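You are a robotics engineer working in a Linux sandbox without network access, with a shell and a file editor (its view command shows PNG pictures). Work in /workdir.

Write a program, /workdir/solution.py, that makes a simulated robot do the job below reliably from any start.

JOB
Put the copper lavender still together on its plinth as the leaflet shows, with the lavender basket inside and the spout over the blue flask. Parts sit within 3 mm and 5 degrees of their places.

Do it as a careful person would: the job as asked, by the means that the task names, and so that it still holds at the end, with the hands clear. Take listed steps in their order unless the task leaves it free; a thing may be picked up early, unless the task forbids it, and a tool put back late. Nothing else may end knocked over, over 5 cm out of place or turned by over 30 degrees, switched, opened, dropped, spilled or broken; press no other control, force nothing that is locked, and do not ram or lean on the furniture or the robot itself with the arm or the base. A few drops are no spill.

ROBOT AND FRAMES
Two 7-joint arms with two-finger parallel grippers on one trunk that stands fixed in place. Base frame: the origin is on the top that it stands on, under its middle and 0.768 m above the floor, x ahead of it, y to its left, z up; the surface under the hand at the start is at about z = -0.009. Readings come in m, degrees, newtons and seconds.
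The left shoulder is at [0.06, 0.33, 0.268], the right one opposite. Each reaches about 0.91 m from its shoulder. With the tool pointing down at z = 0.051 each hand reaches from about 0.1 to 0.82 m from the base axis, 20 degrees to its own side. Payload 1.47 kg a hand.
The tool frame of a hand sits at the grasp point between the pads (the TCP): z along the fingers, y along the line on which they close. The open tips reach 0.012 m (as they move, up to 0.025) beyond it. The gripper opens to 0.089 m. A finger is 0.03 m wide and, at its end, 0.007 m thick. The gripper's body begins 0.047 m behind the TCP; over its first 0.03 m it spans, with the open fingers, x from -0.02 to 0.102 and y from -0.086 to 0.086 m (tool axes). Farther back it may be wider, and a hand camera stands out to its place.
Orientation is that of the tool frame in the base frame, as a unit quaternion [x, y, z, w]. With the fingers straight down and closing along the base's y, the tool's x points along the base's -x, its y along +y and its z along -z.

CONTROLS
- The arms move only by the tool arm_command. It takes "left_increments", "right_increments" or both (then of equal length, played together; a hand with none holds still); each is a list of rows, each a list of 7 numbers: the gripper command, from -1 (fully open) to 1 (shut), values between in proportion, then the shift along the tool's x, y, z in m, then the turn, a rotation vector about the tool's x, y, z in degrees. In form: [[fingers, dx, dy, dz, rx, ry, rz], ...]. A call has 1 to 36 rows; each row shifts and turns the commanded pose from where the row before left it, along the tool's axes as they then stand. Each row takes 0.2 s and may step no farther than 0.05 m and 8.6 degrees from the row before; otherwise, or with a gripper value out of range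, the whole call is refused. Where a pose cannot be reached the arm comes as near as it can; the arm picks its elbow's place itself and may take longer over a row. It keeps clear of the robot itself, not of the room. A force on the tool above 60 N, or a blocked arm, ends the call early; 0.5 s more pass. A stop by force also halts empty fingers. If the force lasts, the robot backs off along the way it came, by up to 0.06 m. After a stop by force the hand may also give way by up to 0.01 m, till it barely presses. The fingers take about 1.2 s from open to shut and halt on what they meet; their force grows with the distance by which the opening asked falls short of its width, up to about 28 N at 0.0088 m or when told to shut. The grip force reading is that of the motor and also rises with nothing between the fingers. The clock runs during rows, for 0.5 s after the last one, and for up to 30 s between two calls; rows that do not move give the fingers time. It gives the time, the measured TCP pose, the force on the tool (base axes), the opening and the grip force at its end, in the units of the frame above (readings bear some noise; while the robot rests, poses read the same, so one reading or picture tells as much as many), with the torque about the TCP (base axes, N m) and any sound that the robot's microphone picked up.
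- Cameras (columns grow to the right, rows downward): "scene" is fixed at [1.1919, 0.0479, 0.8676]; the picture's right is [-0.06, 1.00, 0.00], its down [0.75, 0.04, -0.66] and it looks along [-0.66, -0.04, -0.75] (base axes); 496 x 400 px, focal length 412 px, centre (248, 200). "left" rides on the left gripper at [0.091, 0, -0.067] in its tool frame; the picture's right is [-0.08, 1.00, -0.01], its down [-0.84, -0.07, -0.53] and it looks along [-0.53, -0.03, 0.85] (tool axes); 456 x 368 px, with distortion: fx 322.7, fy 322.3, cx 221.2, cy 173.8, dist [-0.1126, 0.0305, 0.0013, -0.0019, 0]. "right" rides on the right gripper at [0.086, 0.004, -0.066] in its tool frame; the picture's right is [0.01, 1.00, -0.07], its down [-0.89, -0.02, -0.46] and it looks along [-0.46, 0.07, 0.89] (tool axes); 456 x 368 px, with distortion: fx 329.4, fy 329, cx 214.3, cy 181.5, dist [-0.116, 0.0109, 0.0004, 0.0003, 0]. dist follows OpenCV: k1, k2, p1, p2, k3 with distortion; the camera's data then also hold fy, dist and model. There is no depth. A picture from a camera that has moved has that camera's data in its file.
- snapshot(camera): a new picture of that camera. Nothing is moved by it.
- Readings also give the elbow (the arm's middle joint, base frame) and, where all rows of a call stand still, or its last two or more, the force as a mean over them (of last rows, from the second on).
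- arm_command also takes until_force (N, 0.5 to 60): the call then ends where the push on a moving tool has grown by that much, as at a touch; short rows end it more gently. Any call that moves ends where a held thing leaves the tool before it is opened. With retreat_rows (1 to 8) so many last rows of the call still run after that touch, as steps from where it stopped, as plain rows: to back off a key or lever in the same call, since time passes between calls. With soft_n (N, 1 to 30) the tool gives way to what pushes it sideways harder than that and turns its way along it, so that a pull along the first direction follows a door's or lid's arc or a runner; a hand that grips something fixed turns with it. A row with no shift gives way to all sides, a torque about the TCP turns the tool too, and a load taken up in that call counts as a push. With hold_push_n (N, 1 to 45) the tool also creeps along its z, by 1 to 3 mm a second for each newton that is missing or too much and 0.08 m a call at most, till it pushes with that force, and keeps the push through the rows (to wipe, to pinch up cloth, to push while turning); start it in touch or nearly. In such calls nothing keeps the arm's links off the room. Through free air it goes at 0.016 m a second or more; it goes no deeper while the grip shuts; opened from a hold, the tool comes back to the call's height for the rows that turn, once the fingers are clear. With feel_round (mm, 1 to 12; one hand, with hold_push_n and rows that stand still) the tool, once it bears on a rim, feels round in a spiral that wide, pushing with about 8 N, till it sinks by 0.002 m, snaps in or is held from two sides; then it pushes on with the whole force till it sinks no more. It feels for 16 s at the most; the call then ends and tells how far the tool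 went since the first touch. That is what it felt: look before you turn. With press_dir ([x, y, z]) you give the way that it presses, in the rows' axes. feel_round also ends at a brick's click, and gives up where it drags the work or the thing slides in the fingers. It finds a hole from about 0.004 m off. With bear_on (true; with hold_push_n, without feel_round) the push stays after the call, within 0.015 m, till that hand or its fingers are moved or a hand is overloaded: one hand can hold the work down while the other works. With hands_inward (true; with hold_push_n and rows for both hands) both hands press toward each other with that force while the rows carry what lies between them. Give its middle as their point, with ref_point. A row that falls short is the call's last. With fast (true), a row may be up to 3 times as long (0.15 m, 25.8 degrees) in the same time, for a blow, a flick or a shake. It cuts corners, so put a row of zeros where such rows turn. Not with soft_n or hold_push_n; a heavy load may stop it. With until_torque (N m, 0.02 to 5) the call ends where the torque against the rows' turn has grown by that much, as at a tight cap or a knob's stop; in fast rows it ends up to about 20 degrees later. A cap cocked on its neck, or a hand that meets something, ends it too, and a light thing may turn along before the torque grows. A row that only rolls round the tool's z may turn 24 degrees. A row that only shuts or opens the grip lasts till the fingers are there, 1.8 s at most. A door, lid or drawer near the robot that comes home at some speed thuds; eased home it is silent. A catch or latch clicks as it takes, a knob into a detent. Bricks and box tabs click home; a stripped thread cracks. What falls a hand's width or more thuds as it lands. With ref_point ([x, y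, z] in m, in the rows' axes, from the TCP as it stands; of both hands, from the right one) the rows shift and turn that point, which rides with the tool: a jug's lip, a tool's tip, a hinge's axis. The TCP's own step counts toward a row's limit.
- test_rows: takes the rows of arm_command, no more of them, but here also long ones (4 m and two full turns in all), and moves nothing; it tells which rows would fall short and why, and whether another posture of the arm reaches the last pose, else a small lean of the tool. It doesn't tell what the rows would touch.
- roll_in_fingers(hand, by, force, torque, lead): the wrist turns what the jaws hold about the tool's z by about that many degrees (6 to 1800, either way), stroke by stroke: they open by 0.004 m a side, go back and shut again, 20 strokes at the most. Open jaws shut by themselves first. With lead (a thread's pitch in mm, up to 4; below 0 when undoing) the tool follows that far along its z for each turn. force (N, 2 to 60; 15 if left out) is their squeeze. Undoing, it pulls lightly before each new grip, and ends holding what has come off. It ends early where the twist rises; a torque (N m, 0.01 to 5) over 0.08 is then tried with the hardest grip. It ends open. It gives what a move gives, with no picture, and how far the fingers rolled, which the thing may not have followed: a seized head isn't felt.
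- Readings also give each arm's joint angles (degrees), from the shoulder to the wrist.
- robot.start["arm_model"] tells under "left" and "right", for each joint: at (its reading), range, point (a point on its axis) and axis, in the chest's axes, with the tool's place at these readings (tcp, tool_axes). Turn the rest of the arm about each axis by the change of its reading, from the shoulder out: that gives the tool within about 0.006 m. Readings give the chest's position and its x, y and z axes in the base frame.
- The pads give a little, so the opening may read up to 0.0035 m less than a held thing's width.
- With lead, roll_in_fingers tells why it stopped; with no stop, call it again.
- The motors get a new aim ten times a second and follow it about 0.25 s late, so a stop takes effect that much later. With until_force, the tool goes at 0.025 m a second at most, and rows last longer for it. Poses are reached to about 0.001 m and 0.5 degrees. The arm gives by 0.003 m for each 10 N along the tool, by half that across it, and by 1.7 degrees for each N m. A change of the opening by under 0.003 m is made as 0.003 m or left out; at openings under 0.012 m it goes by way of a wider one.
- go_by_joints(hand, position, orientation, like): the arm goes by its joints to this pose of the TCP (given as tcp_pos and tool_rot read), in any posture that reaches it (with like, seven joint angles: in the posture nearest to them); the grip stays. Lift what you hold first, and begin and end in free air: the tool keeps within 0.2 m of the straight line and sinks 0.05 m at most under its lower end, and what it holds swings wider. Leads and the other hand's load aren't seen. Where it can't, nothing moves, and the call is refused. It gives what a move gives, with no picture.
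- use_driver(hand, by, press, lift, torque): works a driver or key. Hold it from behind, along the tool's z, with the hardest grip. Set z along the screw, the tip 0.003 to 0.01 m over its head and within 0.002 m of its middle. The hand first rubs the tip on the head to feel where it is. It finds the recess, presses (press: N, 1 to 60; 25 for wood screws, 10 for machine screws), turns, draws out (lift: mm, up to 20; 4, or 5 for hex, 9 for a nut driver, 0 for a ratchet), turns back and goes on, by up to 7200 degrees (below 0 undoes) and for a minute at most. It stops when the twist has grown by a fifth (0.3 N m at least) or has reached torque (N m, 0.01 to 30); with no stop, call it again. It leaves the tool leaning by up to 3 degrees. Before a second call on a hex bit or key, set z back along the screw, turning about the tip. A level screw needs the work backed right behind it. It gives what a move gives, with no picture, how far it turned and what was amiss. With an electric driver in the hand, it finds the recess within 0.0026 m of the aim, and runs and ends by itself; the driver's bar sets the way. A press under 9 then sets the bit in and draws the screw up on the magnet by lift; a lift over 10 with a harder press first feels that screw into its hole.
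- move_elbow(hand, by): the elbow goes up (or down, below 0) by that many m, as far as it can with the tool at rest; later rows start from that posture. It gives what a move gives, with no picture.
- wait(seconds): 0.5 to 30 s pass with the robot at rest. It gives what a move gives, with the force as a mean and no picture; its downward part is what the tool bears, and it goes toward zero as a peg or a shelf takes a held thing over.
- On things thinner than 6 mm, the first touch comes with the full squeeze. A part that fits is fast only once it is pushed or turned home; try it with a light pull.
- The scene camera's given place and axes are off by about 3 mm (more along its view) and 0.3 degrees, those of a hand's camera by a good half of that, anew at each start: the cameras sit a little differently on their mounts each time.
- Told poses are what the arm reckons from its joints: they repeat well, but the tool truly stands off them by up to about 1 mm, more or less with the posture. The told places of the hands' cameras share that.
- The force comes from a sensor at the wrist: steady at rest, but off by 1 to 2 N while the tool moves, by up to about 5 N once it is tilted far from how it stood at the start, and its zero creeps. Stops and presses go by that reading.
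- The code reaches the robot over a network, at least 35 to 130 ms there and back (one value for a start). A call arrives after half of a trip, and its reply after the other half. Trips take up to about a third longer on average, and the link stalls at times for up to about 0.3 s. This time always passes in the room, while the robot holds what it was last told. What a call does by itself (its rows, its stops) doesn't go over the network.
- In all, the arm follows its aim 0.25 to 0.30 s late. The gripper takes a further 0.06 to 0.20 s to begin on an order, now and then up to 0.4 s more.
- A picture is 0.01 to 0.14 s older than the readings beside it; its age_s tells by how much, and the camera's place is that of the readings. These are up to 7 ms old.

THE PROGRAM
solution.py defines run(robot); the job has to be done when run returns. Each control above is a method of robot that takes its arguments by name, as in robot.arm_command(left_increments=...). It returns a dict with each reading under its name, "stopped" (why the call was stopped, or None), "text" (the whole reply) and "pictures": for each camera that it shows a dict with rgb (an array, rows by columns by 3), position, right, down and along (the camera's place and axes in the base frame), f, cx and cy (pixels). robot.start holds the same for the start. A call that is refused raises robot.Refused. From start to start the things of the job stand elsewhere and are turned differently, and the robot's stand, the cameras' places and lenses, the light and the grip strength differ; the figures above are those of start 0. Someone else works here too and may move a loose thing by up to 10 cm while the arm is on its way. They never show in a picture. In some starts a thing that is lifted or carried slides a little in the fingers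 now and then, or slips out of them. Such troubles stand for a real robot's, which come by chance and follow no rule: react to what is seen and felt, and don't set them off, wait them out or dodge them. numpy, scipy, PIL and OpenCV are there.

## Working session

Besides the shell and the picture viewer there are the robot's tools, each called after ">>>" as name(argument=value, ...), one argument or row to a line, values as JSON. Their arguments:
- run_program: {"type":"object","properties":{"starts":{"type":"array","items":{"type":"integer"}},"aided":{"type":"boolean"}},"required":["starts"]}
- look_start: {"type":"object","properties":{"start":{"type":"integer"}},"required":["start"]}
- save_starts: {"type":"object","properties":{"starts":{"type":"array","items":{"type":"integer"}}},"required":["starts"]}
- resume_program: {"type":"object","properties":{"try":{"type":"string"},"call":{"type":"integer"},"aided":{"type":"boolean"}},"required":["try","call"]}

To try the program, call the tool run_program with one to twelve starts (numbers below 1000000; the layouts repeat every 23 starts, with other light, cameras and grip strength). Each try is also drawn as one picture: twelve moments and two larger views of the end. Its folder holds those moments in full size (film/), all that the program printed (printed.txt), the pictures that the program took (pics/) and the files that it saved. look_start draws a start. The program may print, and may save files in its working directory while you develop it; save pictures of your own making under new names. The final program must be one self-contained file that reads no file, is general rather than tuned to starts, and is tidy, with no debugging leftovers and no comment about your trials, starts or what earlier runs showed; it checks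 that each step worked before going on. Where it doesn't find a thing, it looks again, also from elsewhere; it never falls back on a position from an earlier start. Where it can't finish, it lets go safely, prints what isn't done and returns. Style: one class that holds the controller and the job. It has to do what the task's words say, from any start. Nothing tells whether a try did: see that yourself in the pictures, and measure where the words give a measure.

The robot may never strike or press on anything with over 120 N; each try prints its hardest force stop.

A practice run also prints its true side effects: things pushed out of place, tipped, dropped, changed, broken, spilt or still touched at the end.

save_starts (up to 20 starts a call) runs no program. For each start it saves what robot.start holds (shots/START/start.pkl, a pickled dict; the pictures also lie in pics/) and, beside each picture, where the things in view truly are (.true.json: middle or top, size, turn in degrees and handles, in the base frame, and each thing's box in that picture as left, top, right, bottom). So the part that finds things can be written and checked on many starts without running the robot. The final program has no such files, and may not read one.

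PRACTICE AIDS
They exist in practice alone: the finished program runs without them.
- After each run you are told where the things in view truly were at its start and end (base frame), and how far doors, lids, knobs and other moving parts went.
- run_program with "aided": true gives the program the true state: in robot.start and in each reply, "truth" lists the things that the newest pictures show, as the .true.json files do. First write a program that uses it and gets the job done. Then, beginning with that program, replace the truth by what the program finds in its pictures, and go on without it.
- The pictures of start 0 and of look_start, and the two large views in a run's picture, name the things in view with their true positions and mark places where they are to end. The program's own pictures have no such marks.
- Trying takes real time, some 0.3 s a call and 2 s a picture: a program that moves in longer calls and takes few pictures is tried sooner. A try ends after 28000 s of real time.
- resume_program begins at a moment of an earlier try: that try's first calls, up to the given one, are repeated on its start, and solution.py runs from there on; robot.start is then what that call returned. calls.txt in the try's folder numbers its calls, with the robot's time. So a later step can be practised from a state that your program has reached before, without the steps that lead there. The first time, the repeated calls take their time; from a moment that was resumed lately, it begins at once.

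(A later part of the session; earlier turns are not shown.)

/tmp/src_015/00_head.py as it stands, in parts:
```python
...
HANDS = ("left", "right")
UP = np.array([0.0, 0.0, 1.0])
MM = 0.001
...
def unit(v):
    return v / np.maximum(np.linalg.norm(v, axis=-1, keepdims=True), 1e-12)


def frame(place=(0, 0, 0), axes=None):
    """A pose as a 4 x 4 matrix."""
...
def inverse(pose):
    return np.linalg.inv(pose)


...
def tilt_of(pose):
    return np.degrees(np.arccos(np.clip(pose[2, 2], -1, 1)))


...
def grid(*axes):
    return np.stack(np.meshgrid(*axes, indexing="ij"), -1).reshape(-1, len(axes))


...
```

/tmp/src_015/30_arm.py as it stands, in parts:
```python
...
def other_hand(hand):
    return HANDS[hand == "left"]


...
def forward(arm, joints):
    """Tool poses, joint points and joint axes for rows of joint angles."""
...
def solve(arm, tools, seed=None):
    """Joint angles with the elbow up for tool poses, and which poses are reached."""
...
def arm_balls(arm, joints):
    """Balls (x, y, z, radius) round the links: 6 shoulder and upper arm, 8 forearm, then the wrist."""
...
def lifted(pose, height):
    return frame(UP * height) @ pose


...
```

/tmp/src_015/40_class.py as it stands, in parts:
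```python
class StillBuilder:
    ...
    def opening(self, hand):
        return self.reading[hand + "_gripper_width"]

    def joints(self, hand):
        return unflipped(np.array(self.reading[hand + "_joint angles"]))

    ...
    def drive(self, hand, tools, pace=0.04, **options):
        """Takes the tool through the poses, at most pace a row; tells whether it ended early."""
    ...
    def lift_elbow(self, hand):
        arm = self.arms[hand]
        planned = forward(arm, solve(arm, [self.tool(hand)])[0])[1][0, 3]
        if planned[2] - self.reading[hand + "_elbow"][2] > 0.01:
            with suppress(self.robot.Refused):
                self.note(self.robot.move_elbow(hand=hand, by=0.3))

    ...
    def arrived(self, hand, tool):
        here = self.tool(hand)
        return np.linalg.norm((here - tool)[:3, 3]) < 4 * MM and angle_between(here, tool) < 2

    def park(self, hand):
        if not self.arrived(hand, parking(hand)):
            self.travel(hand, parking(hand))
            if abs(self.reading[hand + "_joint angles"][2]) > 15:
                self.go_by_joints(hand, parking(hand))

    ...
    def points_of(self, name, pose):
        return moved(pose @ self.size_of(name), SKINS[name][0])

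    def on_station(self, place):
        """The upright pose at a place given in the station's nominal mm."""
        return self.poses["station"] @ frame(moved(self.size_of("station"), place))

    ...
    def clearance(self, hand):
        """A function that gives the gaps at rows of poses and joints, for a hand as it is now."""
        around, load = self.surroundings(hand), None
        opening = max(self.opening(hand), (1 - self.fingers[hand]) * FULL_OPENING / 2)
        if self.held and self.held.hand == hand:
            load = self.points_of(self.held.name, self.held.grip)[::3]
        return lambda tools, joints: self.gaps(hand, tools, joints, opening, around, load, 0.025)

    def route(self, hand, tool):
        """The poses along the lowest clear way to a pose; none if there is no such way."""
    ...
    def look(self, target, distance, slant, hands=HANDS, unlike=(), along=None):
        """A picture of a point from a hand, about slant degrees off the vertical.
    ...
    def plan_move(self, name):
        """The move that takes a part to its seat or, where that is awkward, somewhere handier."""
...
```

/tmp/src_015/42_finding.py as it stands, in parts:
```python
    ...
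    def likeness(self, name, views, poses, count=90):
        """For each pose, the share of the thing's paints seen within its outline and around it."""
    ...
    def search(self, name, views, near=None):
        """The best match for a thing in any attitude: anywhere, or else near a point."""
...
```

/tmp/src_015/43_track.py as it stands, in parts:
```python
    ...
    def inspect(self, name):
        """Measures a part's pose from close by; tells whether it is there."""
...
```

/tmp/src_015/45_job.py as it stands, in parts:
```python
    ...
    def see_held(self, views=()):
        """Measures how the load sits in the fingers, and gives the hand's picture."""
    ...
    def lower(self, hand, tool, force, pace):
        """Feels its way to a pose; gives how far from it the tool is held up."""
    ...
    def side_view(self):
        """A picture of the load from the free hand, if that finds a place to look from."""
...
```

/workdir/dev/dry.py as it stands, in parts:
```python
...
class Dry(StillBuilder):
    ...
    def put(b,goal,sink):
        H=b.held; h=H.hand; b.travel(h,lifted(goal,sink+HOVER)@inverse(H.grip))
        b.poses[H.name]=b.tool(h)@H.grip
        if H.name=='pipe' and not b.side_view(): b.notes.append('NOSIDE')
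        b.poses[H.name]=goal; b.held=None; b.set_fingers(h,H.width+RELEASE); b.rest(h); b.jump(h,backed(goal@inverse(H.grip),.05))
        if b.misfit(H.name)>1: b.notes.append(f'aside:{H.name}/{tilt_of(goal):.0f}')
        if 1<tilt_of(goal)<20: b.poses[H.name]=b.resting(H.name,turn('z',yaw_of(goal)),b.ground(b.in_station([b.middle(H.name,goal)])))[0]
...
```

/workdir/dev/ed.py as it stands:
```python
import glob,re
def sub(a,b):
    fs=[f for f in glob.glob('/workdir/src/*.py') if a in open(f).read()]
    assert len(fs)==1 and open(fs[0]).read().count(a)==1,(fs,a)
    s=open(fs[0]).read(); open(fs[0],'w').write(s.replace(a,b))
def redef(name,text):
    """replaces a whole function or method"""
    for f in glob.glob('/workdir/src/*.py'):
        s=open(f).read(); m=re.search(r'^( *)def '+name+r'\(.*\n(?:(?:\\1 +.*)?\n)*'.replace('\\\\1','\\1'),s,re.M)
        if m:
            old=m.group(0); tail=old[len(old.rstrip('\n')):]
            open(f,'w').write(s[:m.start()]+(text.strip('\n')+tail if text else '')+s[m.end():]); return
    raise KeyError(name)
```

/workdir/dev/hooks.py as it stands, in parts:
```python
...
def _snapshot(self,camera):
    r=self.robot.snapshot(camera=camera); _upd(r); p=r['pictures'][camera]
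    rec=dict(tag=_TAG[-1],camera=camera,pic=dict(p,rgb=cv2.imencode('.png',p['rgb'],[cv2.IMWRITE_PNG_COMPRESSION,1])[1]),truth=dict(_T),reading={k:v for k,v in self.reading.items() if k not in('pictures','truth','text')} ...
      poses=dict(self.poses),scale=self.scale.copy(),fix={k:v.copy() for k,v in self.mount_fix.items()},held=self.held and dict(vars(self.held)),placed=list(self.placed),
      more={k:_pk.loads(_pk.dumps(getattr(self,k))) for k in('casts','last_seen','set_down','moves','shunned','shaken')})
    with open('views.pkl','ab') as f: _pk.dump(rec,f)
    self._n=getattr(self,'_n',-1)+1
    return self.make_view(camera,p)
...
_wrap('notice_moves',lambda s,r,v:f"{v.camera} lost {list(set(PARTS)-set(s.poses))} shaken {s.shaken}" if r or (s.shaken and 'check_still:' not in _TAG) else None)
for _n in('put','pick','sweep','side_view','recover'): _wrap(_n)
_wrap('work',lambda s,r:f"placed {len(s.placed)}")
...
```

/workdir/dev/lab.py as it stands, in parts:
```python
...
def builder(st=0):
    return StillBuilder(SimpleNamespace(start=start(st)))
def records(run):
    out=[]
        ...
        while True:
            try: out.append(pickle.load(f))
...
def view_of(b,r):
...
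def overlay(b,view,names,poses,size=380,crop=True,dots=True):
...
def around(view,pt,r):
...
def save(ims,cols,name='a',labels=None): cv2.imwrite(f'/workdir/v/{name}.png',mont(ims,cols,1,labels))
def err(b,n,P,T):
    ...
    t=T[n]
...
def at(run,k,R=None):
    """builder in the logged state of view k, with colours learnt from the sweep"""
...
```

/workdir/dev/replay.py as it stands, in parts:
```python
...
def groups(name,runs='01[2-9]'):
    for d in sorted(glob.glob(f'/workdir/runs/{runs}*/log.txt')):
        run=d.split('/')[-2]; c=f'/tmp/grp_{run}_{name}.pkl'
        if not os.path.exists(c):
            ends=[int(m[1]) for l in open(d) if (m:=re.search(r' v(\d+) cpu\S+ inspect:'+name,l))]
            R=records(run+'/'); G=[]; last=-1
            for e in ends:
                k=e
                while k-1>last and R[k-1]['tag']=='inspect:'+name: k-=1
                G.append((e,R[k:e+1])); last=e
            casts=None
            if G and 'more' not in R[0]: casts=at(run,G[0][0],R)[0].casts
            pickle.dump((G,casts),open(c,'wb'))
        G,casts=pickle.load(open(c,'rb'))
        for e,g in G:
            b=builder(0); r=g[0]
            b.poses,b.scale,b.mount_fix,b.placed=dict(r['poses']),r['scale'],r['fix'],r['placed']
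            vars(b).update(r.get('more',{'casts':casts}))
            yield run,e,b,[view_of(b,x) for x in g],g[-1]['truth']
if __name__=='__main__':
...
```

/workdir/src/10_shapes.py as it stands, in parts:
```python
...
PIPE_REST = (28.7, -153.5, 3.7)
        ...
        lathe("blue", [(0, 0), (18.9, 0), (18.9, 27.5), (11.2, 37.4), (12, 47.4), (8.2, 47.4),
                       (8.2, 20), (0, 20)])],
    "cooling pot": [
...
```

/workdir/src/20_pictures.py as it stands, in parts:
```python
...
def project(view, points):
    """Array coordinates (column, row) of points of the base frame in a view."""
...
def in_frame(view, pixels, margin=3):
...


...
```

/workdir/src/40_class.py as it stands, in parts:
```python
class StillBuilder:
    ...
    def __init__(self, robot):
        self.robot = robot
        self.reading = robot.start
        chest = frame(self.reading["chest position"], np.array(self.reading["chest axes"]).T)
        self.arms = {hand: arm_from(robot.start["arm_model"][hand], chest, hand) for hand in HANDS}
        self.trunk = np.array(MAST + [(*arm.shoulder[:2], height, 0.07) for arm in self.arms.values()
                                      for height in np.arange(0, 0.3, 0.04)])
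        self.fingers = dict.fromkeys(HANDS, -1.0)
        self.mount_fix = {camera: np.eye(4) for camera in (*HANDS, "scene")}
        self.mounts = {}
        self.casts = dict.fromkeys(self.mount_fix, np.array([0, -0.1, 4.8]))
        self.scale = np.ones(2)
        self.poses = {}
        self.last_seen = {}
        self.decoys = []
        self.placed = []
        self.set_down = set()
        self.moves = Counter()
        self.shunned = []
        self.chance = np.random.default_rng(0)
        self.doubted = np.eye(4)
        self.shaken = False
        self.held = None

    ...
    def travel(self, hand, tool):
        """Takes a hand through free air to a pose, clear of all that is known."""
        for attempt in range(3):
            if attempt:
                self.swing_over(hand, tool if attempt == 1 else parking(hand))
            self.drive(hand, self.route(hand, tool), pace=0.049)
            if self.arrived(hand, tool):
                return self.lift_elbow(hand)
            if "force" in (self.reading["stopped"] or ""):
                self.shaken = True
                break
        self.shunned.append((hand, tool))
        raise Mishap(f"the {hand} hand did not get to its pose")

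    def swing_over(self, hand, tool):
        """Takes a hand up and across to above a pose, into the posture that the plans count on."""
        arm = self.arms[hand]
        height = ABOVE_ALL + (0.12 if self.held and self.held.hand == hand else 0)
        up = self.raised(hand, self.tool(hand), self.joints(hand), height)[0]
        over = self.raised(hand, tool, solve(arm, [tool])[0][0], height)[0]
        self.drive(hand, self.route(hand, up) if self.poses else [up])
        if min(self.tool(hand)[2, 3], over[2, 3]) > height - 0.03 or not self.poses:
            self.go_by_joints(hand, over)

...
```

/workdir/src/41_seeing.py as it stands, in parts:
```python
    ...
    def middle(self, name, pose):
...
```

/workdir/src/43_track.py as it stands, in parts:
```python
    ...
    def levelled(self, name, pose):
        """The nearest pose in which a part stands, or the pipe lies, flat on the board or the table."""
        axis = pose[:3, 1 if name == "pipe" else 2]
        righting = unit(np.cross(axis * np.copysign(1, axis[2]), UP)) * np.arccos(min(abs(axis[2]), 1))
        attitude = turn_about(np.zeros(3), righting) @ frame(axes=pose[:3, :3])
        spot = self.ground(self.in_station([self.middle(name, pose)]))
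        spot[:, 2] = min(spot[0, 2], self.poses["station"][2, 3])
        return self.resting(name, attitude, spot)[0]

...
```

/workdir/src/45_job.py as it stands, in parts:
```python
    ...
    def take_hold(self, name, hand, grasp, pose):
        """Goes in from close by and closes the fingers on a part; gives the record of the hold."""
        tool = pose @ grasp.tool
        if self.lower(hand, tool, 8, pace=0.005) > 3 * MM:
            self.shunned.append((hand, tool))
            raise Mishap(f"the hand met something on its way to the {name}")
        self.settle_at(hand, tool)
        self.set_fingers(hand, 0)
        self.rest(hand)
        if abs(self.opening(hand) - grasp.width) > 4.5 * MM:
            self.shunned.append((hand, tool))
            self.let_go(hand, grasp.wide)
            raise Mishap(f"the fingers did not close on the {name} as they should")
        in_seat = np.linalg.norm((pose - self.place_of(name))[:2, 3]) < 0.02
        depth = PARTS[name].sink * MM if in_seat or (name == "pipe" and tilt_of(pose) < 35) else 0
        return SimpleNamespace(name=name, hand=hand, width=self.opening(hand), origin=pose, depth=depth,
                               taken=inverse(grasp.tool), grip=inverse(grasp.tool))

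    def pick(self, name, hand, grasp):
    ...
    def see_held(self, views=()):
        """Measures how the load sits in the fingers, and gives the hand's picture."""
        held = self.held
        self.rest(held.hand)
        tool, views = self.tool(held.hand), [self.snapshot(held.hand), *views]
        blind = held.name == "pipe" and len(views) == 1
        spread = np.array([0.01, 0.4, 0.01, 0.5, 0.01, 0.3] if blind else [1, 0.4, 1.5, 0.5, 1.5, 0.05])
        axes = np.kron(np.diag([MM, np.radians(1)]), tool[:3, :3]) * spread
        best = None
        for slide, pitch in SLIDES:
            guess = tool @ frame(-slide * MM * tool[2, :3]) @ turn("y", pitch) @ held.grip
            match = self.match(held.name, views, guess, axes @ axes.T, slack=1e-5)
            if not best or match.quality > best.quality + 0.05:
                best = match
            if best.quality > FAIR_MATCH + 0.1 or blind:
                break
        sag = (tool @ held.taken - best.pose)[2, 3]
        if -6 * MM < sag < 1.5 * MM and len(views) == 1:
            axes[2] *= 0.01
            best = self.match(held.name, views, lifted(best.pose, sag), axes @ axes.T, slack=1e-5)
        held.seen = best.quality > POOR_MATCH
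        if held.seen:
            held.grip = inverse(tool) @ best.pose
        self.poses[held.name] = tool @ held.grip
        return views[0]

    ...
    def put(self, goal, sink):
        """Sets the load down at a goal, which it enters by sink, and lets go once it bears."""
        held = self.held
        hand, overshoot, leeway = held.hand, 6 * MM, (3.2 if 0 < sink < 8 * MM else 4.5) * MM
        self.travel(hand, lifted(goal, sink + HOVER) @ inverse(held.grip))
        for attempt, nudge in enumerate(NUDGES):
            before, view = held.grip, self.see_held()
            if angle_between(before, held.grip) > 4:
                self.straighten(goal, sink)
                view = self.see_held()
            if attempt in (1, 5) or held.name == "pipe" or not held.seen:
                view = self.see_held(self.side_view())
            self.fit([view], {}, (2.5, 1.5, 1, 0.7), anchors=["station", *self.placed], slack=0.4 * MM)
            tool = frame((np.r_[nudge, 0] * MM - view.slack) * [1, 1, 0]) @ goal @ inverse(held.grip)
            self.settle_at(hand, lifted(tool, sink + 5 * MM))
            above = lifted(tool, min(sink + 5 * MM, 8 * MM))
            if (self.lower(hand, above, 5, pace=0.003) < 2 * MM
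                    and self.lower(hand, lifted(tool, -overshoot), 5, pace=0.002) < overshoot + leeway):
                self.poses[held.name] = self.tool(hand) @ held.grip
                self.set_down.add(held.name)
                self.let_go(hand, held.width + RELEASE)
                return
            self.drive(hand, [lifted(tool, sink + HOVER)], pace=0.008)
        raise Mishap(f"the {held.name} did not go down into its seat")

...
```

View /workdir/v/a.png

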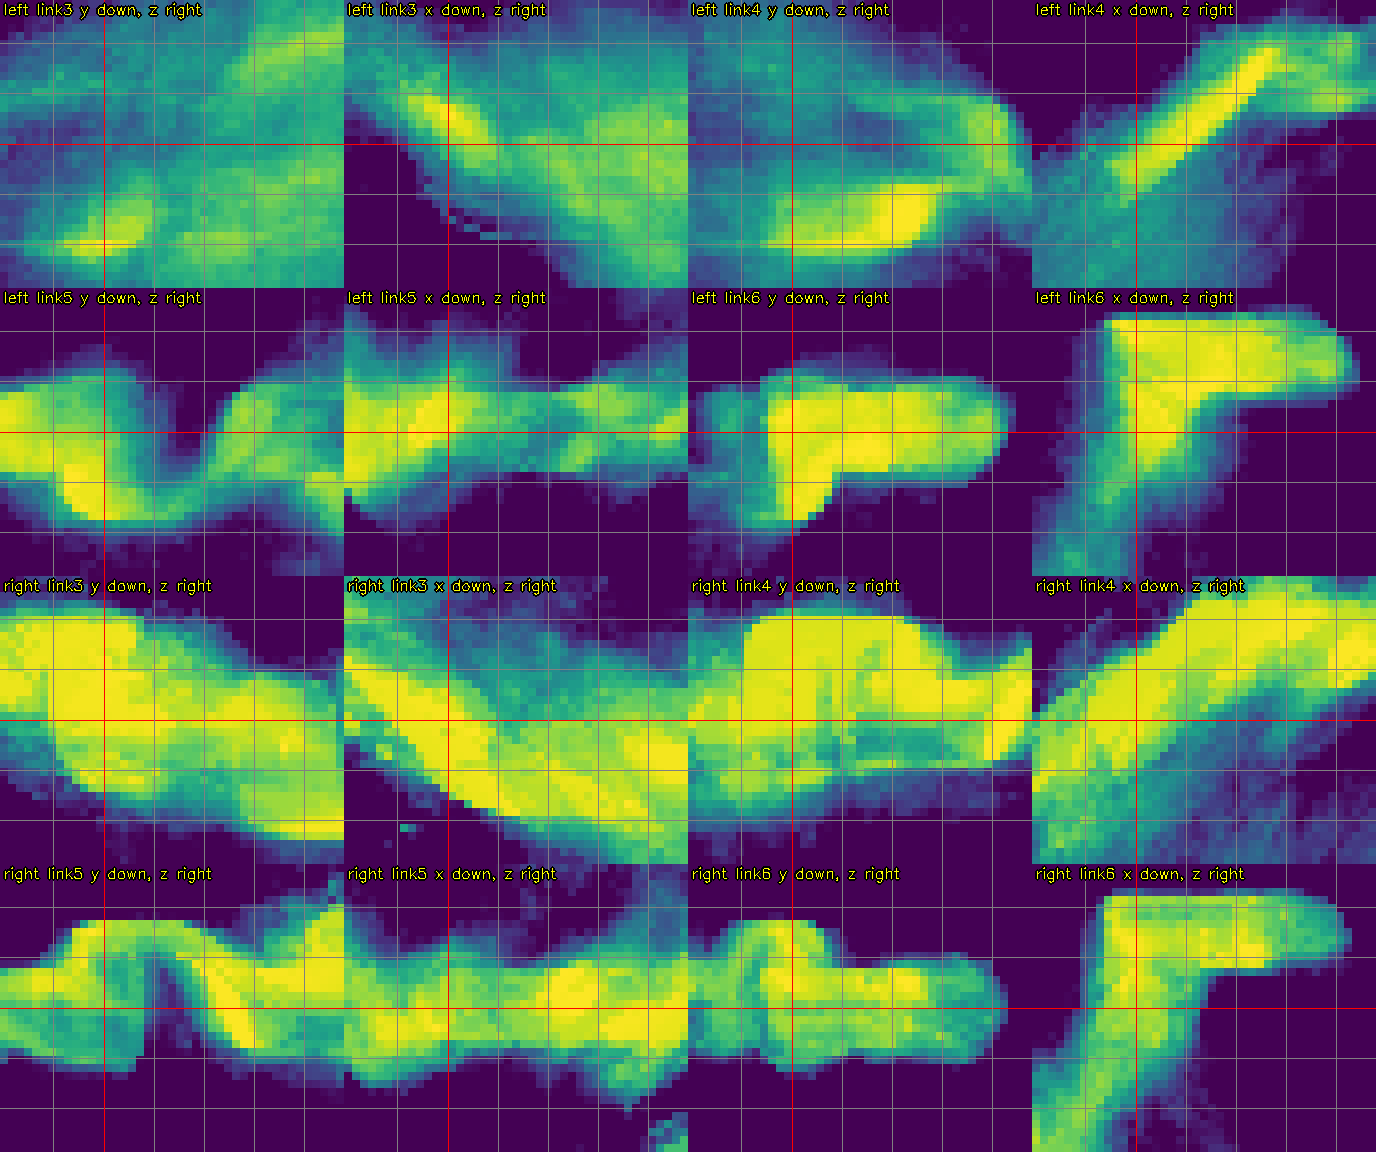

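```bash
cd /workdir/dev && cat > t1.py <<'EOF'
from lab import *
b=builder(0)
for h in HANDS:
    T,P,A=(x[0] for x in forward(b.arms[h],np.array([0,10,0,110,0,60,0.])))
    print(h); print(np.c_[P,A])
EOF
python3 t1.py; grep -n "arm_balls\|link_gaps\|\[:, 8:\]" ../src/*.py
```

```text
left
[[ 0.06  0.33  0.27  0.    0.   -1.  ]
 [ 0.06  0.33  0.27 -0.    1.    0.  ]
 [ 0.11  0.33  0.56 -0.17 -0.   -0.98]
 [ 0.16  0.33  0.55 -0.    1.   -0.  ]
 [ 0.5   0.33  0.44 -0.87 -0.    0.5 ]
 [ 0.5   0.33  0.44 -0.    1.   -0.  ]
 [ 0.57  0.33  0.35 -0.    0.    1.  ]]
right
[[ 0.06 -0.33  0.27  0.    0.    1.  ]
 [ 0.06 -0.33  0.27 -0.    1.    0.  ]
 [ 0.11 -0.33  0.56  0.17  0.    0.98]
 [ 0.16 -0.33  0.55 -0.    1.   -0.  ]
 [ 0.5  -0.33  0.44  0.87  0.   -0.5 ]
 [ 0.5  -0.33  0.44 -0.    1.    0.  ]
 [ 0.57 -0.33  0.35  0.   -0.   -1.  ]]
../src/30_arm.py:102:def arm_balls(arm, joints):
../src/40_class.py:194:        balls = np.vstack([self.trunk, arm_balls(self.arms[other], joints)[0] + [0, 0, 0, ARMS_APART],
../src/40_class.py:205:        links = arm_balls(self.arms[hand], joints)
../src/40_class.py:207:        link_gaps = around.tree.query(centres, distance_upper_bound=0.16)[0] - radii
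../src/40_class.py:212:            link_gaps[:, :4].min(1) + 0.03, link_gaps[:, 4:].min(1) / 2,
../src/40_class.py:213:            (ball_gap(centres, around.balls) - radii)[:, 8:].min(1) / 2), axis=0)
../src/41_seeing.py:15:                            + [arm_balls(self.arms[hand], self.joints(hand))[0] * [1, 1, 1, 1.3]
```

```bash
cd /workdir/dev && cat > e1.py <<'EOF'
from ed import *
redef('arm_balls','''def arm_balls(arm, joints):
    """Balls (x, y, z, radius) round the links: 6 for shoulder and upper arm, then forearm and wrist."""
    tools, points, axes = forward(arm, joints)
    shoulder, elbow, wrist = points[:, 0], points[:, 3], points[:, 4]
    forearm = axes[:, 4] * np.sum((elbow - wrist) * axes[:, 4], 1, keepdims=True)
    outward = -arm.mirror[0] * axes
    balls = [(shoulder + 0.07 * axes[:, 1] + share * (elbow - shoulder), 0.065) for share in (0, 0.25)]
    balls += [(shoulder + share * (elbow - shoulder), 0.075) for share in (0.25, 0.5, 0.75, 1)]
    balls += [(wrist + share * forearm, 0.058) for share in np.linspace(1, 0.125, 8)]
    balls += [(centre + 0.06 * outward[:, 3], 0.052) for centre in np.linspace(elbow, wrist + 0.68 * forearm, 3)]
    balls += [(wrist + share * forearm + 0.05 * outward[:, 5], 0.046) for share in (0, 0.13, 0.26)]
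    balls += [(wrist, 0.075)]
    balls += [(tools[:, :3, 3] - back * tools[:, :3, 2], 0.06) for back in (0.26, 0.22, 0.18)]
    return np.stack([np.c_[centre, np.full(len(centre), radius)] for centre, radius in balls], 1)
''')
sub('''            self.drive(hand, self.route(hand, tool), pace=0.049)
            if self.arrived(hand, tool):
                return self.lift_elbow(hand)
''','''            self.follow(hand, self.route(hand, tool))
            if self.arrived(hand, tool):
                return
''')
sub('''    def swing_over(self, hand, tool):''','''    def follow(self, hand, tools):
        """Drives along a way, pausing to lift the elbow before it sags towards anything."""
        arm, gaps_at = self.arms[hand], self.clearance(hand)
        while len(tools):
            postures = [self.joints(hand)]
            for tool in tools:
                postures.append(solve(arm, [tool], postures[-1])[0][0])
            sagging = gaps_at(tools, postures[1:]) < gaps_at(tools, solve(arm, tools)[0]) - 3 * MM
            count = max(np.argmax([*sagging, True]), 2)
            if self.drive(hand, tools[:count], pace=0.049):
                return
            self.lift_elbow(hand)
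            tools = tools[count:]

    def swing_over(self, hand, tool):''')
sub('''        """The nearest pose in which a part stands, or the pipe lies, flat on the board or the table."""
''','''        """The nearest pose in which a part stands flat, or the pipe lies flat or stands in its pegs."""
        if name == "pipe" and tilt_of(pose) < 35:
            return self.on_station(PIPE_REST)
''')
sub('''        spread = np.array([0.01, 0.4, 0.01, 0.5, 0.01, 0.3] if blind else [1, 0.4, 1.5, 0.5, 1.5, 0.05])
''','''        spread = np.array([0.01, 0.4, 0.01, 0.5, 0.01, 0.3] if blind else
                          [1, 0.4, 1.5, 0.5, 1.5, 0.05] if len(views) < 3 else [1, 0.4, 1.5, 3, 1.5, 1])
''')
sub('''                view = self.see_held(self.side_view())
''','''                rolled = held.name == "pipe" and (attempt or not held.squarely)
                view = self.see_held(self.side_views((0, 2) if rolled else (0,)))
''')
sub('''        hand, overshoot, leeway = held.hand, 6 * MM, (3.2 if 0 < sink < 8 * MM else 4.5) * MM
''','''        hand, overshoot = held.hand, (8 if sink else 16) * MM
        leeway = (4.5 if sink > 8 * MM else 3.2 if sink else 7) * MM
''')
sub('''            if (self.lower(hand, above, 5, pace=0.003) < 2 * MM
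                    and self.lower(hand, lifted(tool, -overshoot), 5, pace=0.002) < overshoot + leeway):
                self.poses[held.name] = self.tool(hand) @ held.grip
                self.set_down.add(held.name)
''','''            if (self.lower(hand, above, 5, pace=0.003) < 2.5 * MM
                    and 1.5 * MM < self.lower(hand, lifted(tool, -overshoot), 5, pace=0.002) < overshoot + leeway):
                self.poses[held.name] = self.tool(hand) @ held.grip
                (self.seated.add if sink else self.seated.discard)(held.name)
''')
redef('side_view','''    def side_views(self, skews):
        """Pictures of the load from the free hand, across the fingers or so far askew to that."""
        tool, free = self.tool(self.held.hand), other_hand(self.held.hand)
        pose = tool @ self.held.grip
        target = self.middle(self.held.name, pose) - 0.01 * UP
        axes, views = (pose if self.held.name == "pipe" else tool)[:3, :2], []
        for skew in skews:
            try:
                sights = unit(grid((-skew, skew), (-1, 1))) @ axes.T - 0.5 * UP
                views.append(self.look(target, 0.26, 30, [free], along=sights))
            except Mishap:
                if not self.held:
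                    raise
        self.park(free)
        return views
''')
sub('''        return SimpleNamespace(name=name, hand=hand, width=self.opening(hand), origin=pose, depth=depth,
                               taken=inverse(grasp.tool), grip=inverse(grasp.tool))''','''        return SimpleNamespace(name=name, hand=hand, width=self.opening(hand), origin=pose, depth=depth,
                               taken=inverse(grasp.tool), grip=inverse(grasp.tool),
                               squarely=tilt_of(pose) < 1 and not self.held)''')
EOF
python3 e1.py; sed -i 's/self\.set_down/self.seated/g' ../src/*.py; sed -i "s/'set_down'/'seated'/" hooks.py; grep -n "set_down\|side_view" *.py | cut -c1-120; sed -i "s/'side_view'/'side_views'/" hooks.py; cat > t1.py <<'EOF'
from lab import *
import re
b,R=at('015_start19',62)
l=[l for l in open('/workdir/runs/015_start19/replies.txt') if 'stopped in row 25' in l][0]
g=lambda k:np.array(eval(re.search(k+r': (\[.*?\])',l)[1]))
q=g('left_joint angles'); T=frame(g('left_tcp_pos'),Rotation.from_quat(g('left_tool_rot')).as_matrix()); a=b.arms['left']
p=solve(a,[T])[0]
tree=cKDTree(b.points_of('leaflet',b.poses['leaflet']))
for j in (q,p):
    B=arm_balls(a,j)[0]; print((tree.query(B[:,:3])[0]-B[:,3])*1000)
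EOF
python3 t1.py; cat near.py dry.py
```

```text
dry.py:38:        if H.name=='pipe' and not b.side_view(): b.notes.append('NOSIDE')
e1.py:48:sub('''                view = self.see_held(self.side_view())
e1.py:50:                view = self.see_held(self.side_views((0, 2) if rolled else (0,)))
e1.py:59:                self.set_down.add(held.name)
e1.py:65:redef('side_view','''    def side_views(self, skews):
e7.py:50:sub('''    def side_view(self):''','''    def straighten(self, goal, sink):
e7.py:60:    def side_view(self):''')
hooks.py:63:for _n in('put','pick','sweep','side_view','recover'): _wrap(_n)
[224.48 172.91 110.32  65.88  51.88  54.59  90.38  58.81  36.53  30.84  44.55  67.9   91.42 114.81  64.95  14.01 -16.41 113.31  88.92  64.57 121.28 104.73 128.59 152.52]
[210.05 157.92 112.25  70.9   61.32  83.89 146.33 120.75 102.1   92.87  94.85 107.2  121.86 136.46  93.01  66.88  61.93 130.72 115.55 100.33 134.07 105.14 129.03 152.96]
"""closest approach of the true arm posture (ends of calls) to the leaflet"""
from lab import *
import re
def calls(run):
    for l in open(f'/workdir/runs/{run}/replies.txt'):
        m=re.search(r'time: ([\d.]+)',l)
        if m: yield l.split(' stopped')[0],float(m.group(1)),{h:np.array(eval(re.search(h+r'_joint angles: (\[.*?\])',l).group(1))) for h in HANDS}
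if __name__=='__main__':
  for run in sys.argv[2:]:
    b,R=at(run,14); L=tpose(R[14]['truth']['leaflet']); tree=cKDTree(b.points_of('leaflet',L)); last={h:0 for h in HANDS}
    print(run,'leaflet err',err(b,'leaflet',b.poses['leaflet'],R[14]['truth']).round() if 'leaflet' in b.poses else None)
    for head,t,J in calls(run):
        for h in HANDS:
            if np.abs(J[h]-last[h]).max()<2: continue
            last[h]=J[h]; B=arm_balls(b.arms[h],J[h])[0]; g=tree.query(B[:,:3])[0]-B[:,3]
            if g[2:].min()<float(sys.argv[1]): print('  ',t,head[:70],h,J[h].round(),g.argmin(),round(g.min()*1000))
"""planning-only dry runs: python3 dry.py layouts|lying|shuffle from to"""
from lab import *
class Dry(StillBuilder):
    def setup(b,s):
        T={NAMES[k]:t for k,t in truth(s).items() if k in NAMES}
        b.reading=dict(b.reading); b.reading['stopped']=None; b.notes=[]; b.rows=0
        for h in HANDS: b.mounts[h]=inverse(b.tool(h))@b.make_view(h,b.reading['pictures'][h]).told
        b.poses={n:tpose(t) for n,t in T.items()}
        b.scale=np.array([T['station']['size'][0]/.316,T['station']['size'][2]/.0896])
        for n in PARTS:
            if n in b.poses and n!='pipe': b.poses[n][:3,3]=b.ground(b.in_station([b.poses[n][:3,3]]))[0]
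        b.poses['pipe']=b.on_station(PIPE_REST)
        for h in HANDS: b.jump(h,parking(h))
        return b
    def jump(b,h,t):
        b.reading[h+'_tcp_pos']=t[:3,3].copy(); b.reading[h+'_tool_rot']=Rotation.from_matrix(t[:3,:3]).as_quat()
        b.reading[h+'_joint angles']=solve(b.arms[h],[t])[0][0]
    def travel(b,h,t):
        r=b.route(h,t); b.rows+=len(r)
        if not len(r): b.notes.append(f'NOROUTE:{h}{np.int32(b.tool(h)[:3,3]*1000)}>{np.int32(t[:3,3]*1000)}')
        b.jump(h,t); b.rest(h)
    def rest(b,h): b.reading[h+'_gripper_width']=b.held.width if b.held and b.held.hand==h else (1-b.fingers[h])*FULL_OPENING/2
    def go_by_joints(b,*a): pass
    def snapshot(b,h): return SimpleNamespace(pose=b.tool(h)@b.mounts[h])
    def match(b,n,v,p,*a,**k): return SimpleNamespace(pose=p)
    def inspect(b,n):
        V=b.close_views(n); d=[np.linalg.norm(v.pose[:3,3]-b.middle(n,b.poses[n])) for v in V]
        if min(d)>0.26: b.notes.append(f'FAR:{n}{np.round(d,2)}')
        p=b.poses[n]
        if n not in KEYED: b.poses[n]=p@turn("z", np.degrees(np.arctan2(p[2, 1], p[2, 0])))
        return True
    def pick(b,n,h,g):
        b.park(other_hand(h)); b.set_fingers(h,g.wide); p=b.poses[n]; b.travel(h,backed(p@g.tool,APPROACH)); b.set_fingers(h,0)
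        b.held=SimpleNamespace(name=n,hand=h,width=g.width,grip=inverse(g.tool)); b.rest(h); b.jump(h,p@g.tool); w=b.way_out(h); b.jump(h,w[-1]); b.notes+=["back:"+n]*(len(w)>1)
    def put(b,goal,sink):
        H=b.held; h=H.hand; b.travel(h,lifted(goal,sink+HOVER)@inverse(H.grip))
        b.poses[H.name]=b.tool(h)@H.grip
        if H.name=='pipe' and not b.side_view(): b.notes.append('NOSIDE')
        b.poses[H.name]=goal; b.held=None; b.set_fingers(h,H.width+RELEASE); b.rest(h); b.jump(h,backed(goal@inverse(H.grip),.05))
        if b.misfit(H.name)>1: b.notes.append(f'aside:{H.name}/{tilt_of(goal):.0f}')
        if 1<tilt_of(goal)<20: b.poses[H.name]=b.resting(H.name,turn('z',yaw_of(goal)),b.ground(b.in_station([b.middle(H.name,goal)])))[0]
    def hand_over(b,m,g):
        H=b.held; t=other_hand(H.hand); b.travel(H.hand,m@inverse(H.grip)); b.travel(t,backed(m@g.tool,.16)); b.jump(t,m@g.tool); b.set_fingers(t,0)
        b.held=SimpleNamespace(name='pipe',hand=t,width=g.width,grip=inverse(g.tool)); b.rest(t)
        b.notes.append(f'handover:{H.hand} gap {cKDTree(moved(b.tool(t),hand_skin(50))).query(moved(b.tool(H.hand),hand_skin(10)))[0].min():.3f}')
        b.jump(H.hand,backed(b.tool(H.hand),.18)); b.park(H.hand)
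    def plan_move(b,n):
        p=super().plan_move(n)
        if p.cost>9: b.notes.append(f'{n}:{p.cost:.0f}')
        return p
    def do(b,n):
        for k in range(7):
            if n in b.placed: return True
            try: b.advance(n)
            except Mishap as m: b.notes.append('MISHAP '+str(m)); break
        b.notes.append('FAIL:'+n); b.poses[n]=b.place_of(n); b.placed.append(n)
def dry(s): return Dry(SimpleNamespace(start=start(s))).setup(s)
def drop(b,n,rng,tilt,spread=0.05):
    """puts a part somewhere between its start and its place"""
    things=np.vstack([b.points_of(o,p) for o,p in b.poses.items() if o!=n]); tree=cKDTree(things[things[:,2]>b.poses['station'][2,3]+.003][:,:2])
    for _ in range(999):
        u=rng.random()**2; c=b.poses[n][:3,3]*(1-u)+u*b.place_of(n)[:3,3]+rng.normal(0,spread,3)
        if beyond(BOARD,b.in_station([c]))[0]>40: continue
        P=b.resting(n,turn('z',rng.uniform(0,360))@(turn('x',rng.choice([-90,90])) if n=='pipe' else turn('y',tilt)@turn('z',rng.uniform(70,290))),b.ground(b.in_station([c])))[0]
        q=b.points_of(n,P)
        if tree.query(q[:,:2])[0].min()>.003 and ball_gap(q,b.trunk).min()>0 and b.possible(n,P): return P
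LIE={'burner':(148,90),'fire ring':(90,),'boiler':(90,115),'column':(85,),'basket':(90,115),'dome':(60,118),'flask':(90,),'cooling pot':(89,),'coil':(90,107),'pipe':(90,)}
if __name__=='__main__':
    mode=sys.argv[1]
    for s in range(int(sys.argv[2]),int(sys.argv[3])):
        t0=time.time(); rng=np.random.default_rng(s)
        if mode=='lying':
            b=dry(s%23); names=sys.argv[4].split(',') if len(sys.argv)>4 else list(PARTS); n=names[s%len(names)]
            if n not in b.poses: continue
            for o in list(PARTS)[:list(PARTS).index(n)]: b.poses[o]=b.place_of(o); b.placed.append(o)
            b.poses[n]=P=drop(b,n,rng,rng.choice(LIE[n])); b.do(n); print(s,n,np.int32(P[:3,3]*1000),P[:3,2].round(1),*b.notes,f'{time.time()-t0:.0f}s',flush=True)
            continue
        b=dry(s%23); miss=[n for n in SEARCH_ORDER if n not in b.poses]
        if mode=='shuffle':
            ns=[n for n in PARTS if n in b.poses and n!='pipe']; P0=dict(b.poses)
            for _ in range(200):
                for n,m in zip(ns,rng.permutation(ns)): b.poses[n]=frame(P0[m][:3,3])@turn('z',rng.uniform(0,360))
                pts={n:b.points_of(n,b.poses[n]) for n in b.poses}; pts['station']=pts['station'][pts['station'][:,2]>b.poses['station'][2,3]+.003]
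                if all(cKDTree(np.vstack([q[::2] for o,q in pts.items() if o!=n])).query(pts[n][::2],distance_upper_bound=.02)[0].min()>.015 and ball_gap(pts[n],b.trunk).min()>0.005 for n in ns): break
            else: b.poses=P0; miss.append('unshuffled')
        for n in PARTS:
            if n in b.poses: b.do(n)
            else: b.poses[n]=b.place_of(n); b.placed.append(n)
        print(s,miss,b.rows,*b.notes,f'{time.time()-t0:.0f}s',flush=True)
```

```bash
cd /workdir/dev && export OMP_NUM_THREADS=1; sed -i "s/not b.side_view()/len(b.side_views((0,2)))<2/" dry.py; sed -i "s/            yield run,e,b/            b.seated=getattr(b,'set_down',b.seated)\n            yield run,e,b/" replay.py; (timeout 560 python3 dry.py layouts 0 23 > /tmp/d0.txt 2>&1 &) ; python3 near.py 0.02 $(cd ../runs; ls -d 01[345]*) 2>&1 | grep -B1 "^  " | grep -v "^--" | cut -c1-170 | head -30; python3 replay.py pipe | grep -v "014_start9 1[3-5]"; python3 replay.py flask | tail -8;  python3 - <<'EOF'
from ed import *
sub('''                       (8.2, 20), (0, 20)])],''','''                       (8.2, 20), (0, 20)], lines="contour")],''')
EOF
python3 replay.py flask
```

```text
013_start17 leaflet err [30. -6.  7. 30. -0.]
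   83.8 32 arm_command [20] ['survey:', 'send:left'] ['left_increments'] left [17. 47. 21. 68. 20. 67. 84.] 2 14
   90.9 35 arm_command [26] ['survey:', 'send:left'] ['left_increments'] left [ 39.  48.  34.  61. -42.  84. -69.] 2 18
   279.9 156 arm_command [26] ['put:boiler', 'send:left'] ['left_increments'] left [ 42.  54.  17.  50. -14.  67.   1.] 2 11
   287.8 164 arm_command [7] ['put:boiler', 'lower:left', 'send:left'] ['left_i left [ 42.  55.  17.  52. -15.  65.   1.] 2 9
   292.0 167 arm_command [5] ['put:boiler', 'send:left'] ['left_increments'] left [ 42.  51.  17.  51. -14.  70.   1.] 2 14
   298.4 171 arm_command [16] ['inspect:boiler', 'send:left'] ['left_increments left [  40.   47.   30.   60.  -40.   71. -109.] 2 19
   430.3 256 arm_command [16] ['inspect:basket', 'send:left'] ['left_increments left [ 35.  45.  16.  50.   3.  76. 125.] 2 18
   701.5 430 arm_command [18] ['inspect:coil', 'send:left'] ['left_increments'] left [ 32.  44.  28.  51. -25.  94. -46.] 2 20
   705.4 433 arm_command [8] ['inspect:pipe', 'send:left'] ['left_increments'] left [  6.  49.  35.  71. -11.  53. -47.] 2 15
   706.4 434 move_elbow [] ['inspect:pipe', 'lift_elbow:left'] ['hand', 'by'] left [  9.  47.  29.  71.  -5.  52. -50.] 2 16
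013_start2 leaflet err [ 20. -13.   5.  30.  -0.]
   133.9 60 arm_command [15] ['pick:burner', 'send:left'] ['left_increments'] left [ 21.  41.  17.  81. -13.  60.   7.] 1 12
   138.7 64 arm_command [14] ['pick:burner', 'lower:left', 'send:left'] ['left_ left [ 21.  47.  15.  82. -14.  53.   8.] 1 4
   145.5 70 arm_command [4] ['pick:burner', 'send:left'] ['left_increments'] left [ 21.  44.  16.  82. -13.  56.   7.] 1 8
   358.5 211 arm_command [14] ['inspect:basket', 'send:left'] ['left_increments left [  9.  37.  -9.  78.  23.  59. 112.] 2 16
   364.1 214 arm_command [13] ['pick:basket', 'send:left'] ['left_increments'] left [14. 51. -1. 56. -6. 65. 37.] 2 2
   369.1 218 arm_command [15] ['pick:basket', 'lower:left', 'send:left'] ['left left [13. 58. -1. 56. -6. 58. 37.] 2 -6
   374.0 222 arm_command [4] ['pick:basket', 'send:left'] ['left_increments'] left [13. 56. -1. 54. -6. 62. 36.] 2 -4
   597.6 365 arm_command [21] ['inspect:coil', 'send:left'] ['left_increments'] left [ 31.  44. -27.  67.   6.  77. 109.] 1 3
   601.3 368 arm_command [7] ['inspect:coil', 'send:left'] ['left_increments'] left [-2. 46. -8. 67. 36. 82. 61.] 2 2
   613.0 374 arm_command [6] ['pick:coil', 'send:left'] ['left_increments'] left [  3.  36.   9.  73.  -6.  72. -67.] 2 17
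   618.0 378 arm_command [15] ['pick:coil', 'lower:left', 'send:left'] ['left_i left [  4.  38.   7.  80.  -5.  62. -68.] 2 13
   624.4 384 arm_command [4] ['pick:coil', 'send:left'] ['left_increments'] left [  4.  37.   7.  78.  -5.  66. -68.] 2 16
014_start27 leaflet err [ 17. -18.   8.  31.  -1.]
   134.2 63 arm_command [14] ['pick:burner', 'lower:left', 'send:left'] ['left_ left [ 15.  57.  19.  64. -18.  62.  31.] 3 19
   248.3 142 arm_command [21] ['inspect:boiler', 'send:left'] ['left_increments left [  -3.   51.   24.   56.  -29.   71. -120.] 3 17
   256.4 149 arm_command [14] ['pick:boiler', 'lower:left', 'send:left'] ['left left [   1.   59.   13.   58.  -44.   51. -108.] 3 -4
   262.5 155 arm_command [4] ['pick:boiler', 'send:left'] ['left_increments'] left [   1.   56.   14.   58.  -43.   53. -109.] 3 3
014_start39 leaflet err [ 16. -15.   3.  30.   1.]
012_start0 117 [-0.59 -0.19 -0.93  0.38 -0.22] tilt 0 0.4 1
014_start27 106 [ 0.17 -0.58  2.21  0.08  0.28] tilt 0 0.58 1
014_start9 112 LOST 0.28 22
014_start9 124 [ 0.34  2.56 -0.16 -1.    0.65] tilt 91 0.75 1
014_start9 127 [ 0.22  2.7  -0.01 -1.    0.41] tilt 91 0.69 1
015_start10 258 [ 1.11 -1.66 -0.34  3.7  -3.28] tilt 70 0.5 22
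015_start18 136 [ 2.38 -0.98  1.11 -2.95  0.67] tilt 3 0.58 1
015_start20 183 [ 0.43 -1.98  0.12 -1.   -0.61] tilt 91 0.53 1
015_start20 192 [ 0.45 -2.01  0.13 -1.   -0.85] tilt 91 0.48 1
78 median abs [0.37 0.61 0.42 0.4  0.35 0.56] rms [0.59 1.27 0.8  0.85 0.55 0.58] minq [0.4  0.44 0.44 0.45 0.46]
015_start10 123 LOST 0.37 17
015_start10 127 LOST 0.37 17
015_start10 150 LOST 0.35 17
015_start10 154 LOST 0.35 17
015_start10 177 LOST 0.35 17
015_start10 181 [0.29 0.85 1.75 2.17 0.  ] tilt 92 0.38 17
015_start20 130 [0.25 0.47 2.15 1.65 0.  ] tilt 0 0.61 1
70 median abs [0.32 0.54 1.01 0.31 0.   0.67] rms [0.49 0.67 1.11 0.92 0.   0.64] minq [0.38 0.44 0.47 0.47 0.52]
012_start14 65 [0.01 0.09 2.11 0.   0.  ] tilt 0 0.58 1
012_start14 71 [-0.09 -0.28  2.33  1.91  0.  ] tilt 0 0.57 1
013_start3 71 [0.07 0.32 2.02 0.7  0.  ] tilt 0 0.72 1
014_start60 71 [0.58 0.72 2.18 0.24 0.  ] tilt 0 0.7 1
015_start10 123 [0.15 0.73 2.17 1.75 0.  ] tilt 92 0.45 17
015_start10 177 [0.24 0.88 1.91 0.78 0.  ] tilt 92 0.44 17
015_start20 130 [0.24 0.38 2.37 1.76 0.  ] tilt 0 0.65 1
75 median abs [0.29 0.56 1.02 0.51 0.   0.69] rms [0.5  0.65 1.22 0.78 0.   0.67] minq [0.42 0.44 0.45 0.45 0.46]
```

```bash
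cd /workdir/dev && export OMP_NUM_THREADS=1; cat > t1.py <<'EOF'
from lab import *
R=records('015_start10/'); ims=[];labs=[]
for e in (134,141,161,168):
    b,_=at('015_start10',e,R); V=[view_of(b,r) for r in R[e-6:e+1]]
    m=b.search('flask',V); print(e,m.quality,err(b,'flask',m.pose,R[e]['truth']))
P=R[181]['poses']['flask']
for v in V:
    if in_frame(v,project(v,b.middle('flask',P))): ims.append(overlay(b,v,['flask'],{**b.poses,'flask':P},330,around(v,b.middle('flask',P),.06))); labs.append(f"{v.camera} {b.likeness('flask',[v],[P])[:,0]}")
R=records('015_start19/')
for k in (92,93,94,96,97,98):
    b,_=at('015_start19',k,R); v=view_of(b,R[k]); poses=dict(b.poses)
    if b.held: poses['flask']=b.tool(b.held.hand)@b.held.grip
    P=poses['flask']
    ims.append(overlay(b,v,['flask'],poses,330,around(v,b.middle('flask',P),.05))); labs.append(f"{k} {v.camera} {b.likeness('flask',[v],[P])[:,0]}")
save(ims,5,labels=labs)
EOF
python3 t1.py; grep ":flask" ../runs/015_start19/log.txt | cut -c1-170; cat /tmp/d0.txt
```

```text
134 0.4991435501987401 [ 0.62  0.42 -0.2  -5.1   0.  ]
141 0.51117370321197 [ 0.7   0.56  0.41 -1.5   0.  ]
161 0.4964054150808559 [ 0.66  0.55 -0.41 -5.45  0.  ]
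168 0.512428155996631 [ 0.64  0.56  0.15 -1.92  0.  ]
[658s v93 cpu0.7] inspect:flask err [-0.2 -0.1  0.7] tilt 0.0/0 at [654 -41  -3] tilt 0.0 q 0.60/1
[658s v93 cpu2.3] choose_grasp:flask goals 24 cost 3.5 left lean 0 w 36.8 grip [ 0.   0.  36.6]
[683s v96 cpu0.4] see_held:flask err [-1.   0.9 -0. ] tilt 0.2/0 grip [-1.2  0.9 36.6] [75.   0.3 -0. ] w 36.4 q [66. 37. 37.  7. 37. 37. 19.  7.  3. 35.]
[696s v97 cpu0.3] see_held:flask err [0.4 2.6 3.4] tilt 0.1/0 grip [-1.2  0.9 36.6] [75.   0.3 -0. ] w 35.6 q [16. 16.  4. 10. 11. 11.  6.  5.]
[708s v99 cpu0.4] see_held:flask err [0.3 2.3 3.2] tilt 0.1/0 grip [-1.2  0.9 36.6] [75.   0.3 -0. ] w 35.6 q [15. 15.  4. 13. 11.  9.  5.  5.]
[728s v101 cpu0.7] inspect:flask err [-1.2 -0.3  1.1] tilt 0.2/0 off [-0.9 -0.5 -0.2] tilt 0.2 yaw -106.3 misfit 0.34 q 0.63/1
0 [] 1000 31s
1 [] 1093 25s
2 [] 1045 41s
3 [] 992 back:cooling pot 33s
4 [] 1001 back:cooling pot 40s
5 [] 1015 back:column back:cooling pot 40s
```

View /workdir/v/a.png

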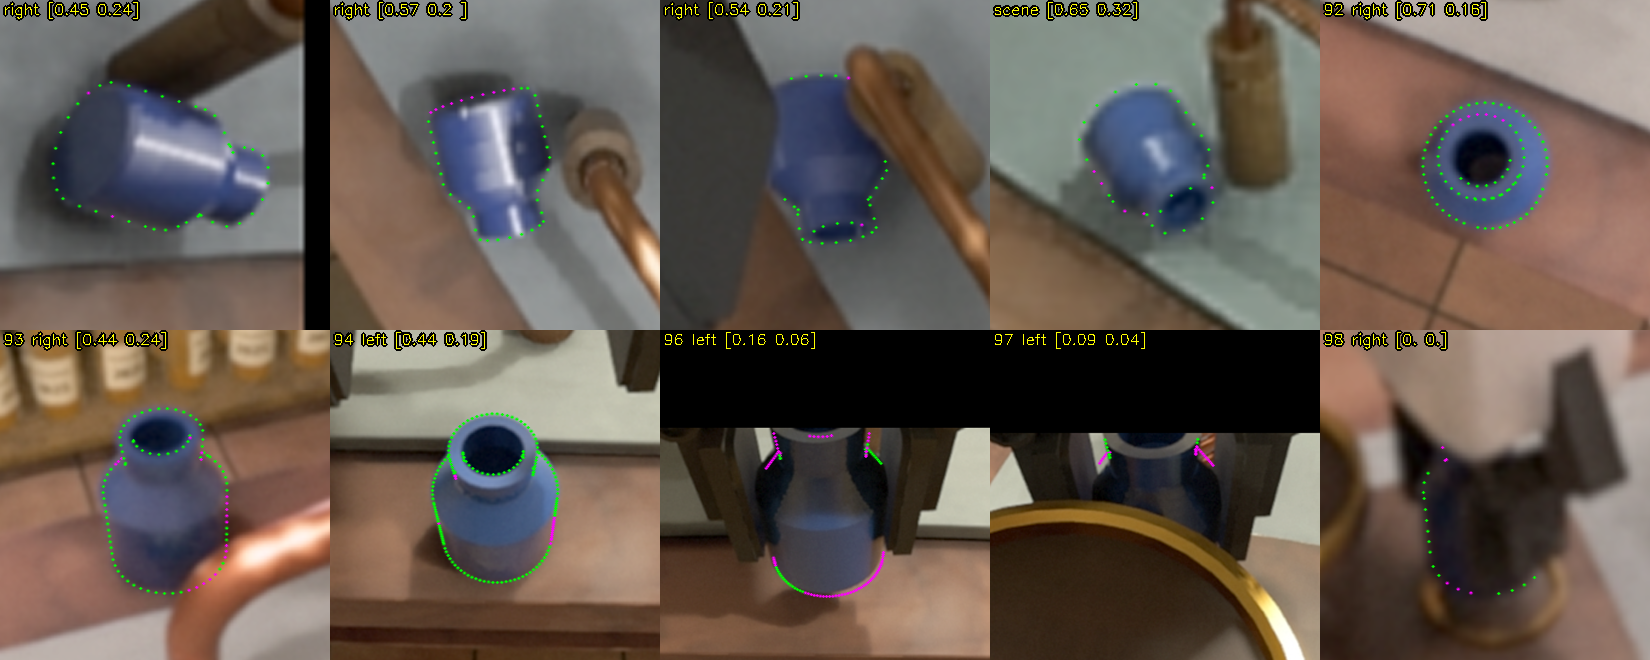

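```bash
cd /workdir/dev && export OMP_NUM_THREADS=1; python3 - <<'EOF'
from ed import *
sub('''                rolled = held.name == "pipe" and (attempt or not held.squarely)
                view = self.see_held(self.side_views((0, 2) if rolled else (0,)))
''','''                rolled = held.name == "pipe" and (attempt or not held.squarely)
                hidden = held.name != "pipe" and not held.seen
                view = self.see_held(self.side_views((0, 2) if rolled else (2,) if hidden else (0,)))
''')
EOF
cat > t1.py <<'EOF'
from replay import *
for run,e,b,V,T in groups('pipe','015_start20'):
    if e!=166: continue
    b.close_views=lambda n:V; b.notice_moves=lambda v:0; b.inspect('pipe'); print(err(b,'pipe',b.poses['pipe'],T))
    c0=b.choose_grasp
    def c(n,g,*a,**k):
        t=time.time(); r=c0(n,g,*a,**k); print(len(g),a[1:2],k.get('suits'),r.cost,round(time.time()-t,1)); return r
    b.choose_grasp=c; p=b.plan_move('pipe'); print(p.cost)
EOF
python3 t1.py; sleep 200; cat /tmp/d0.txt | tail -n +7
```

```text
[ 0.4  -0.95  0.1  -1.   -0.44]
1 () None 21.176326143814602 2.9
1 () None inf 2.6
1 (['left'],) <function to_pass_on at 0x7f729bf4f560> inf 0.3
1 (['right'],) None 1.781480464632354 0.2
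1 (['left'],) <function to_pass_on at 0x7f729bf4f560> inf 0.3
1 (['right'],) None 2.001603688933434 0.2
1 (['right'],) <function to_pass_on at 0x7f729bf4f560> inf 0.4
1 (['left'],) None inf 0.2
1 (['right'],) <function to_pass_on at 0x7f729bf4f560> inf 0.4
1 (['left'],) None inf 0.2
21.176326143814602
6 [] 981 back:cooling pot 33s
7 [] 947 21s
8 [] 1024 30s
9 [] 1157 column:inf aside:cooling pot/0 FAR:column[0.32 0.32] back:column 44s
10 [] 1094 30s
11 [] 1066 FAR:flask[0.32 0.32] 23s
12 [] 1122 21s
```

```bash
cd /workdir/dev && export OMP_NUM_THREADS=1; sleep 100; cat /tmp/d0.txt | tail -n +14; (timeout 400 python3 dry.py layouts 20 23 > /tmp/d1.txt 2>&1 &) ; timeout 400 python3 dry.py layouts 17 20; sleep 15; cat /tmp/d1.txt; cd ..; python3 dev/build.py hooks 015_start20:163 "b.seated=b.set_down; b.work()"
```

```text
13 [] 998 back:cooling pot 29s
14 [] 1023 21s
15 [] 1058 back:cooling pot 24s
16 [] 1171 cooling pot:14 back:cooling pot aside:cooling pot/0 40s
17 [] 1167 30s
18 [] 989 21s
19 [] 1032 22s
20 [] 1137 26s
21 [] 1280 back:cooling pot aside:cooling pot/0 56s
resume at call 731 seek:pipe
2117 lines
```

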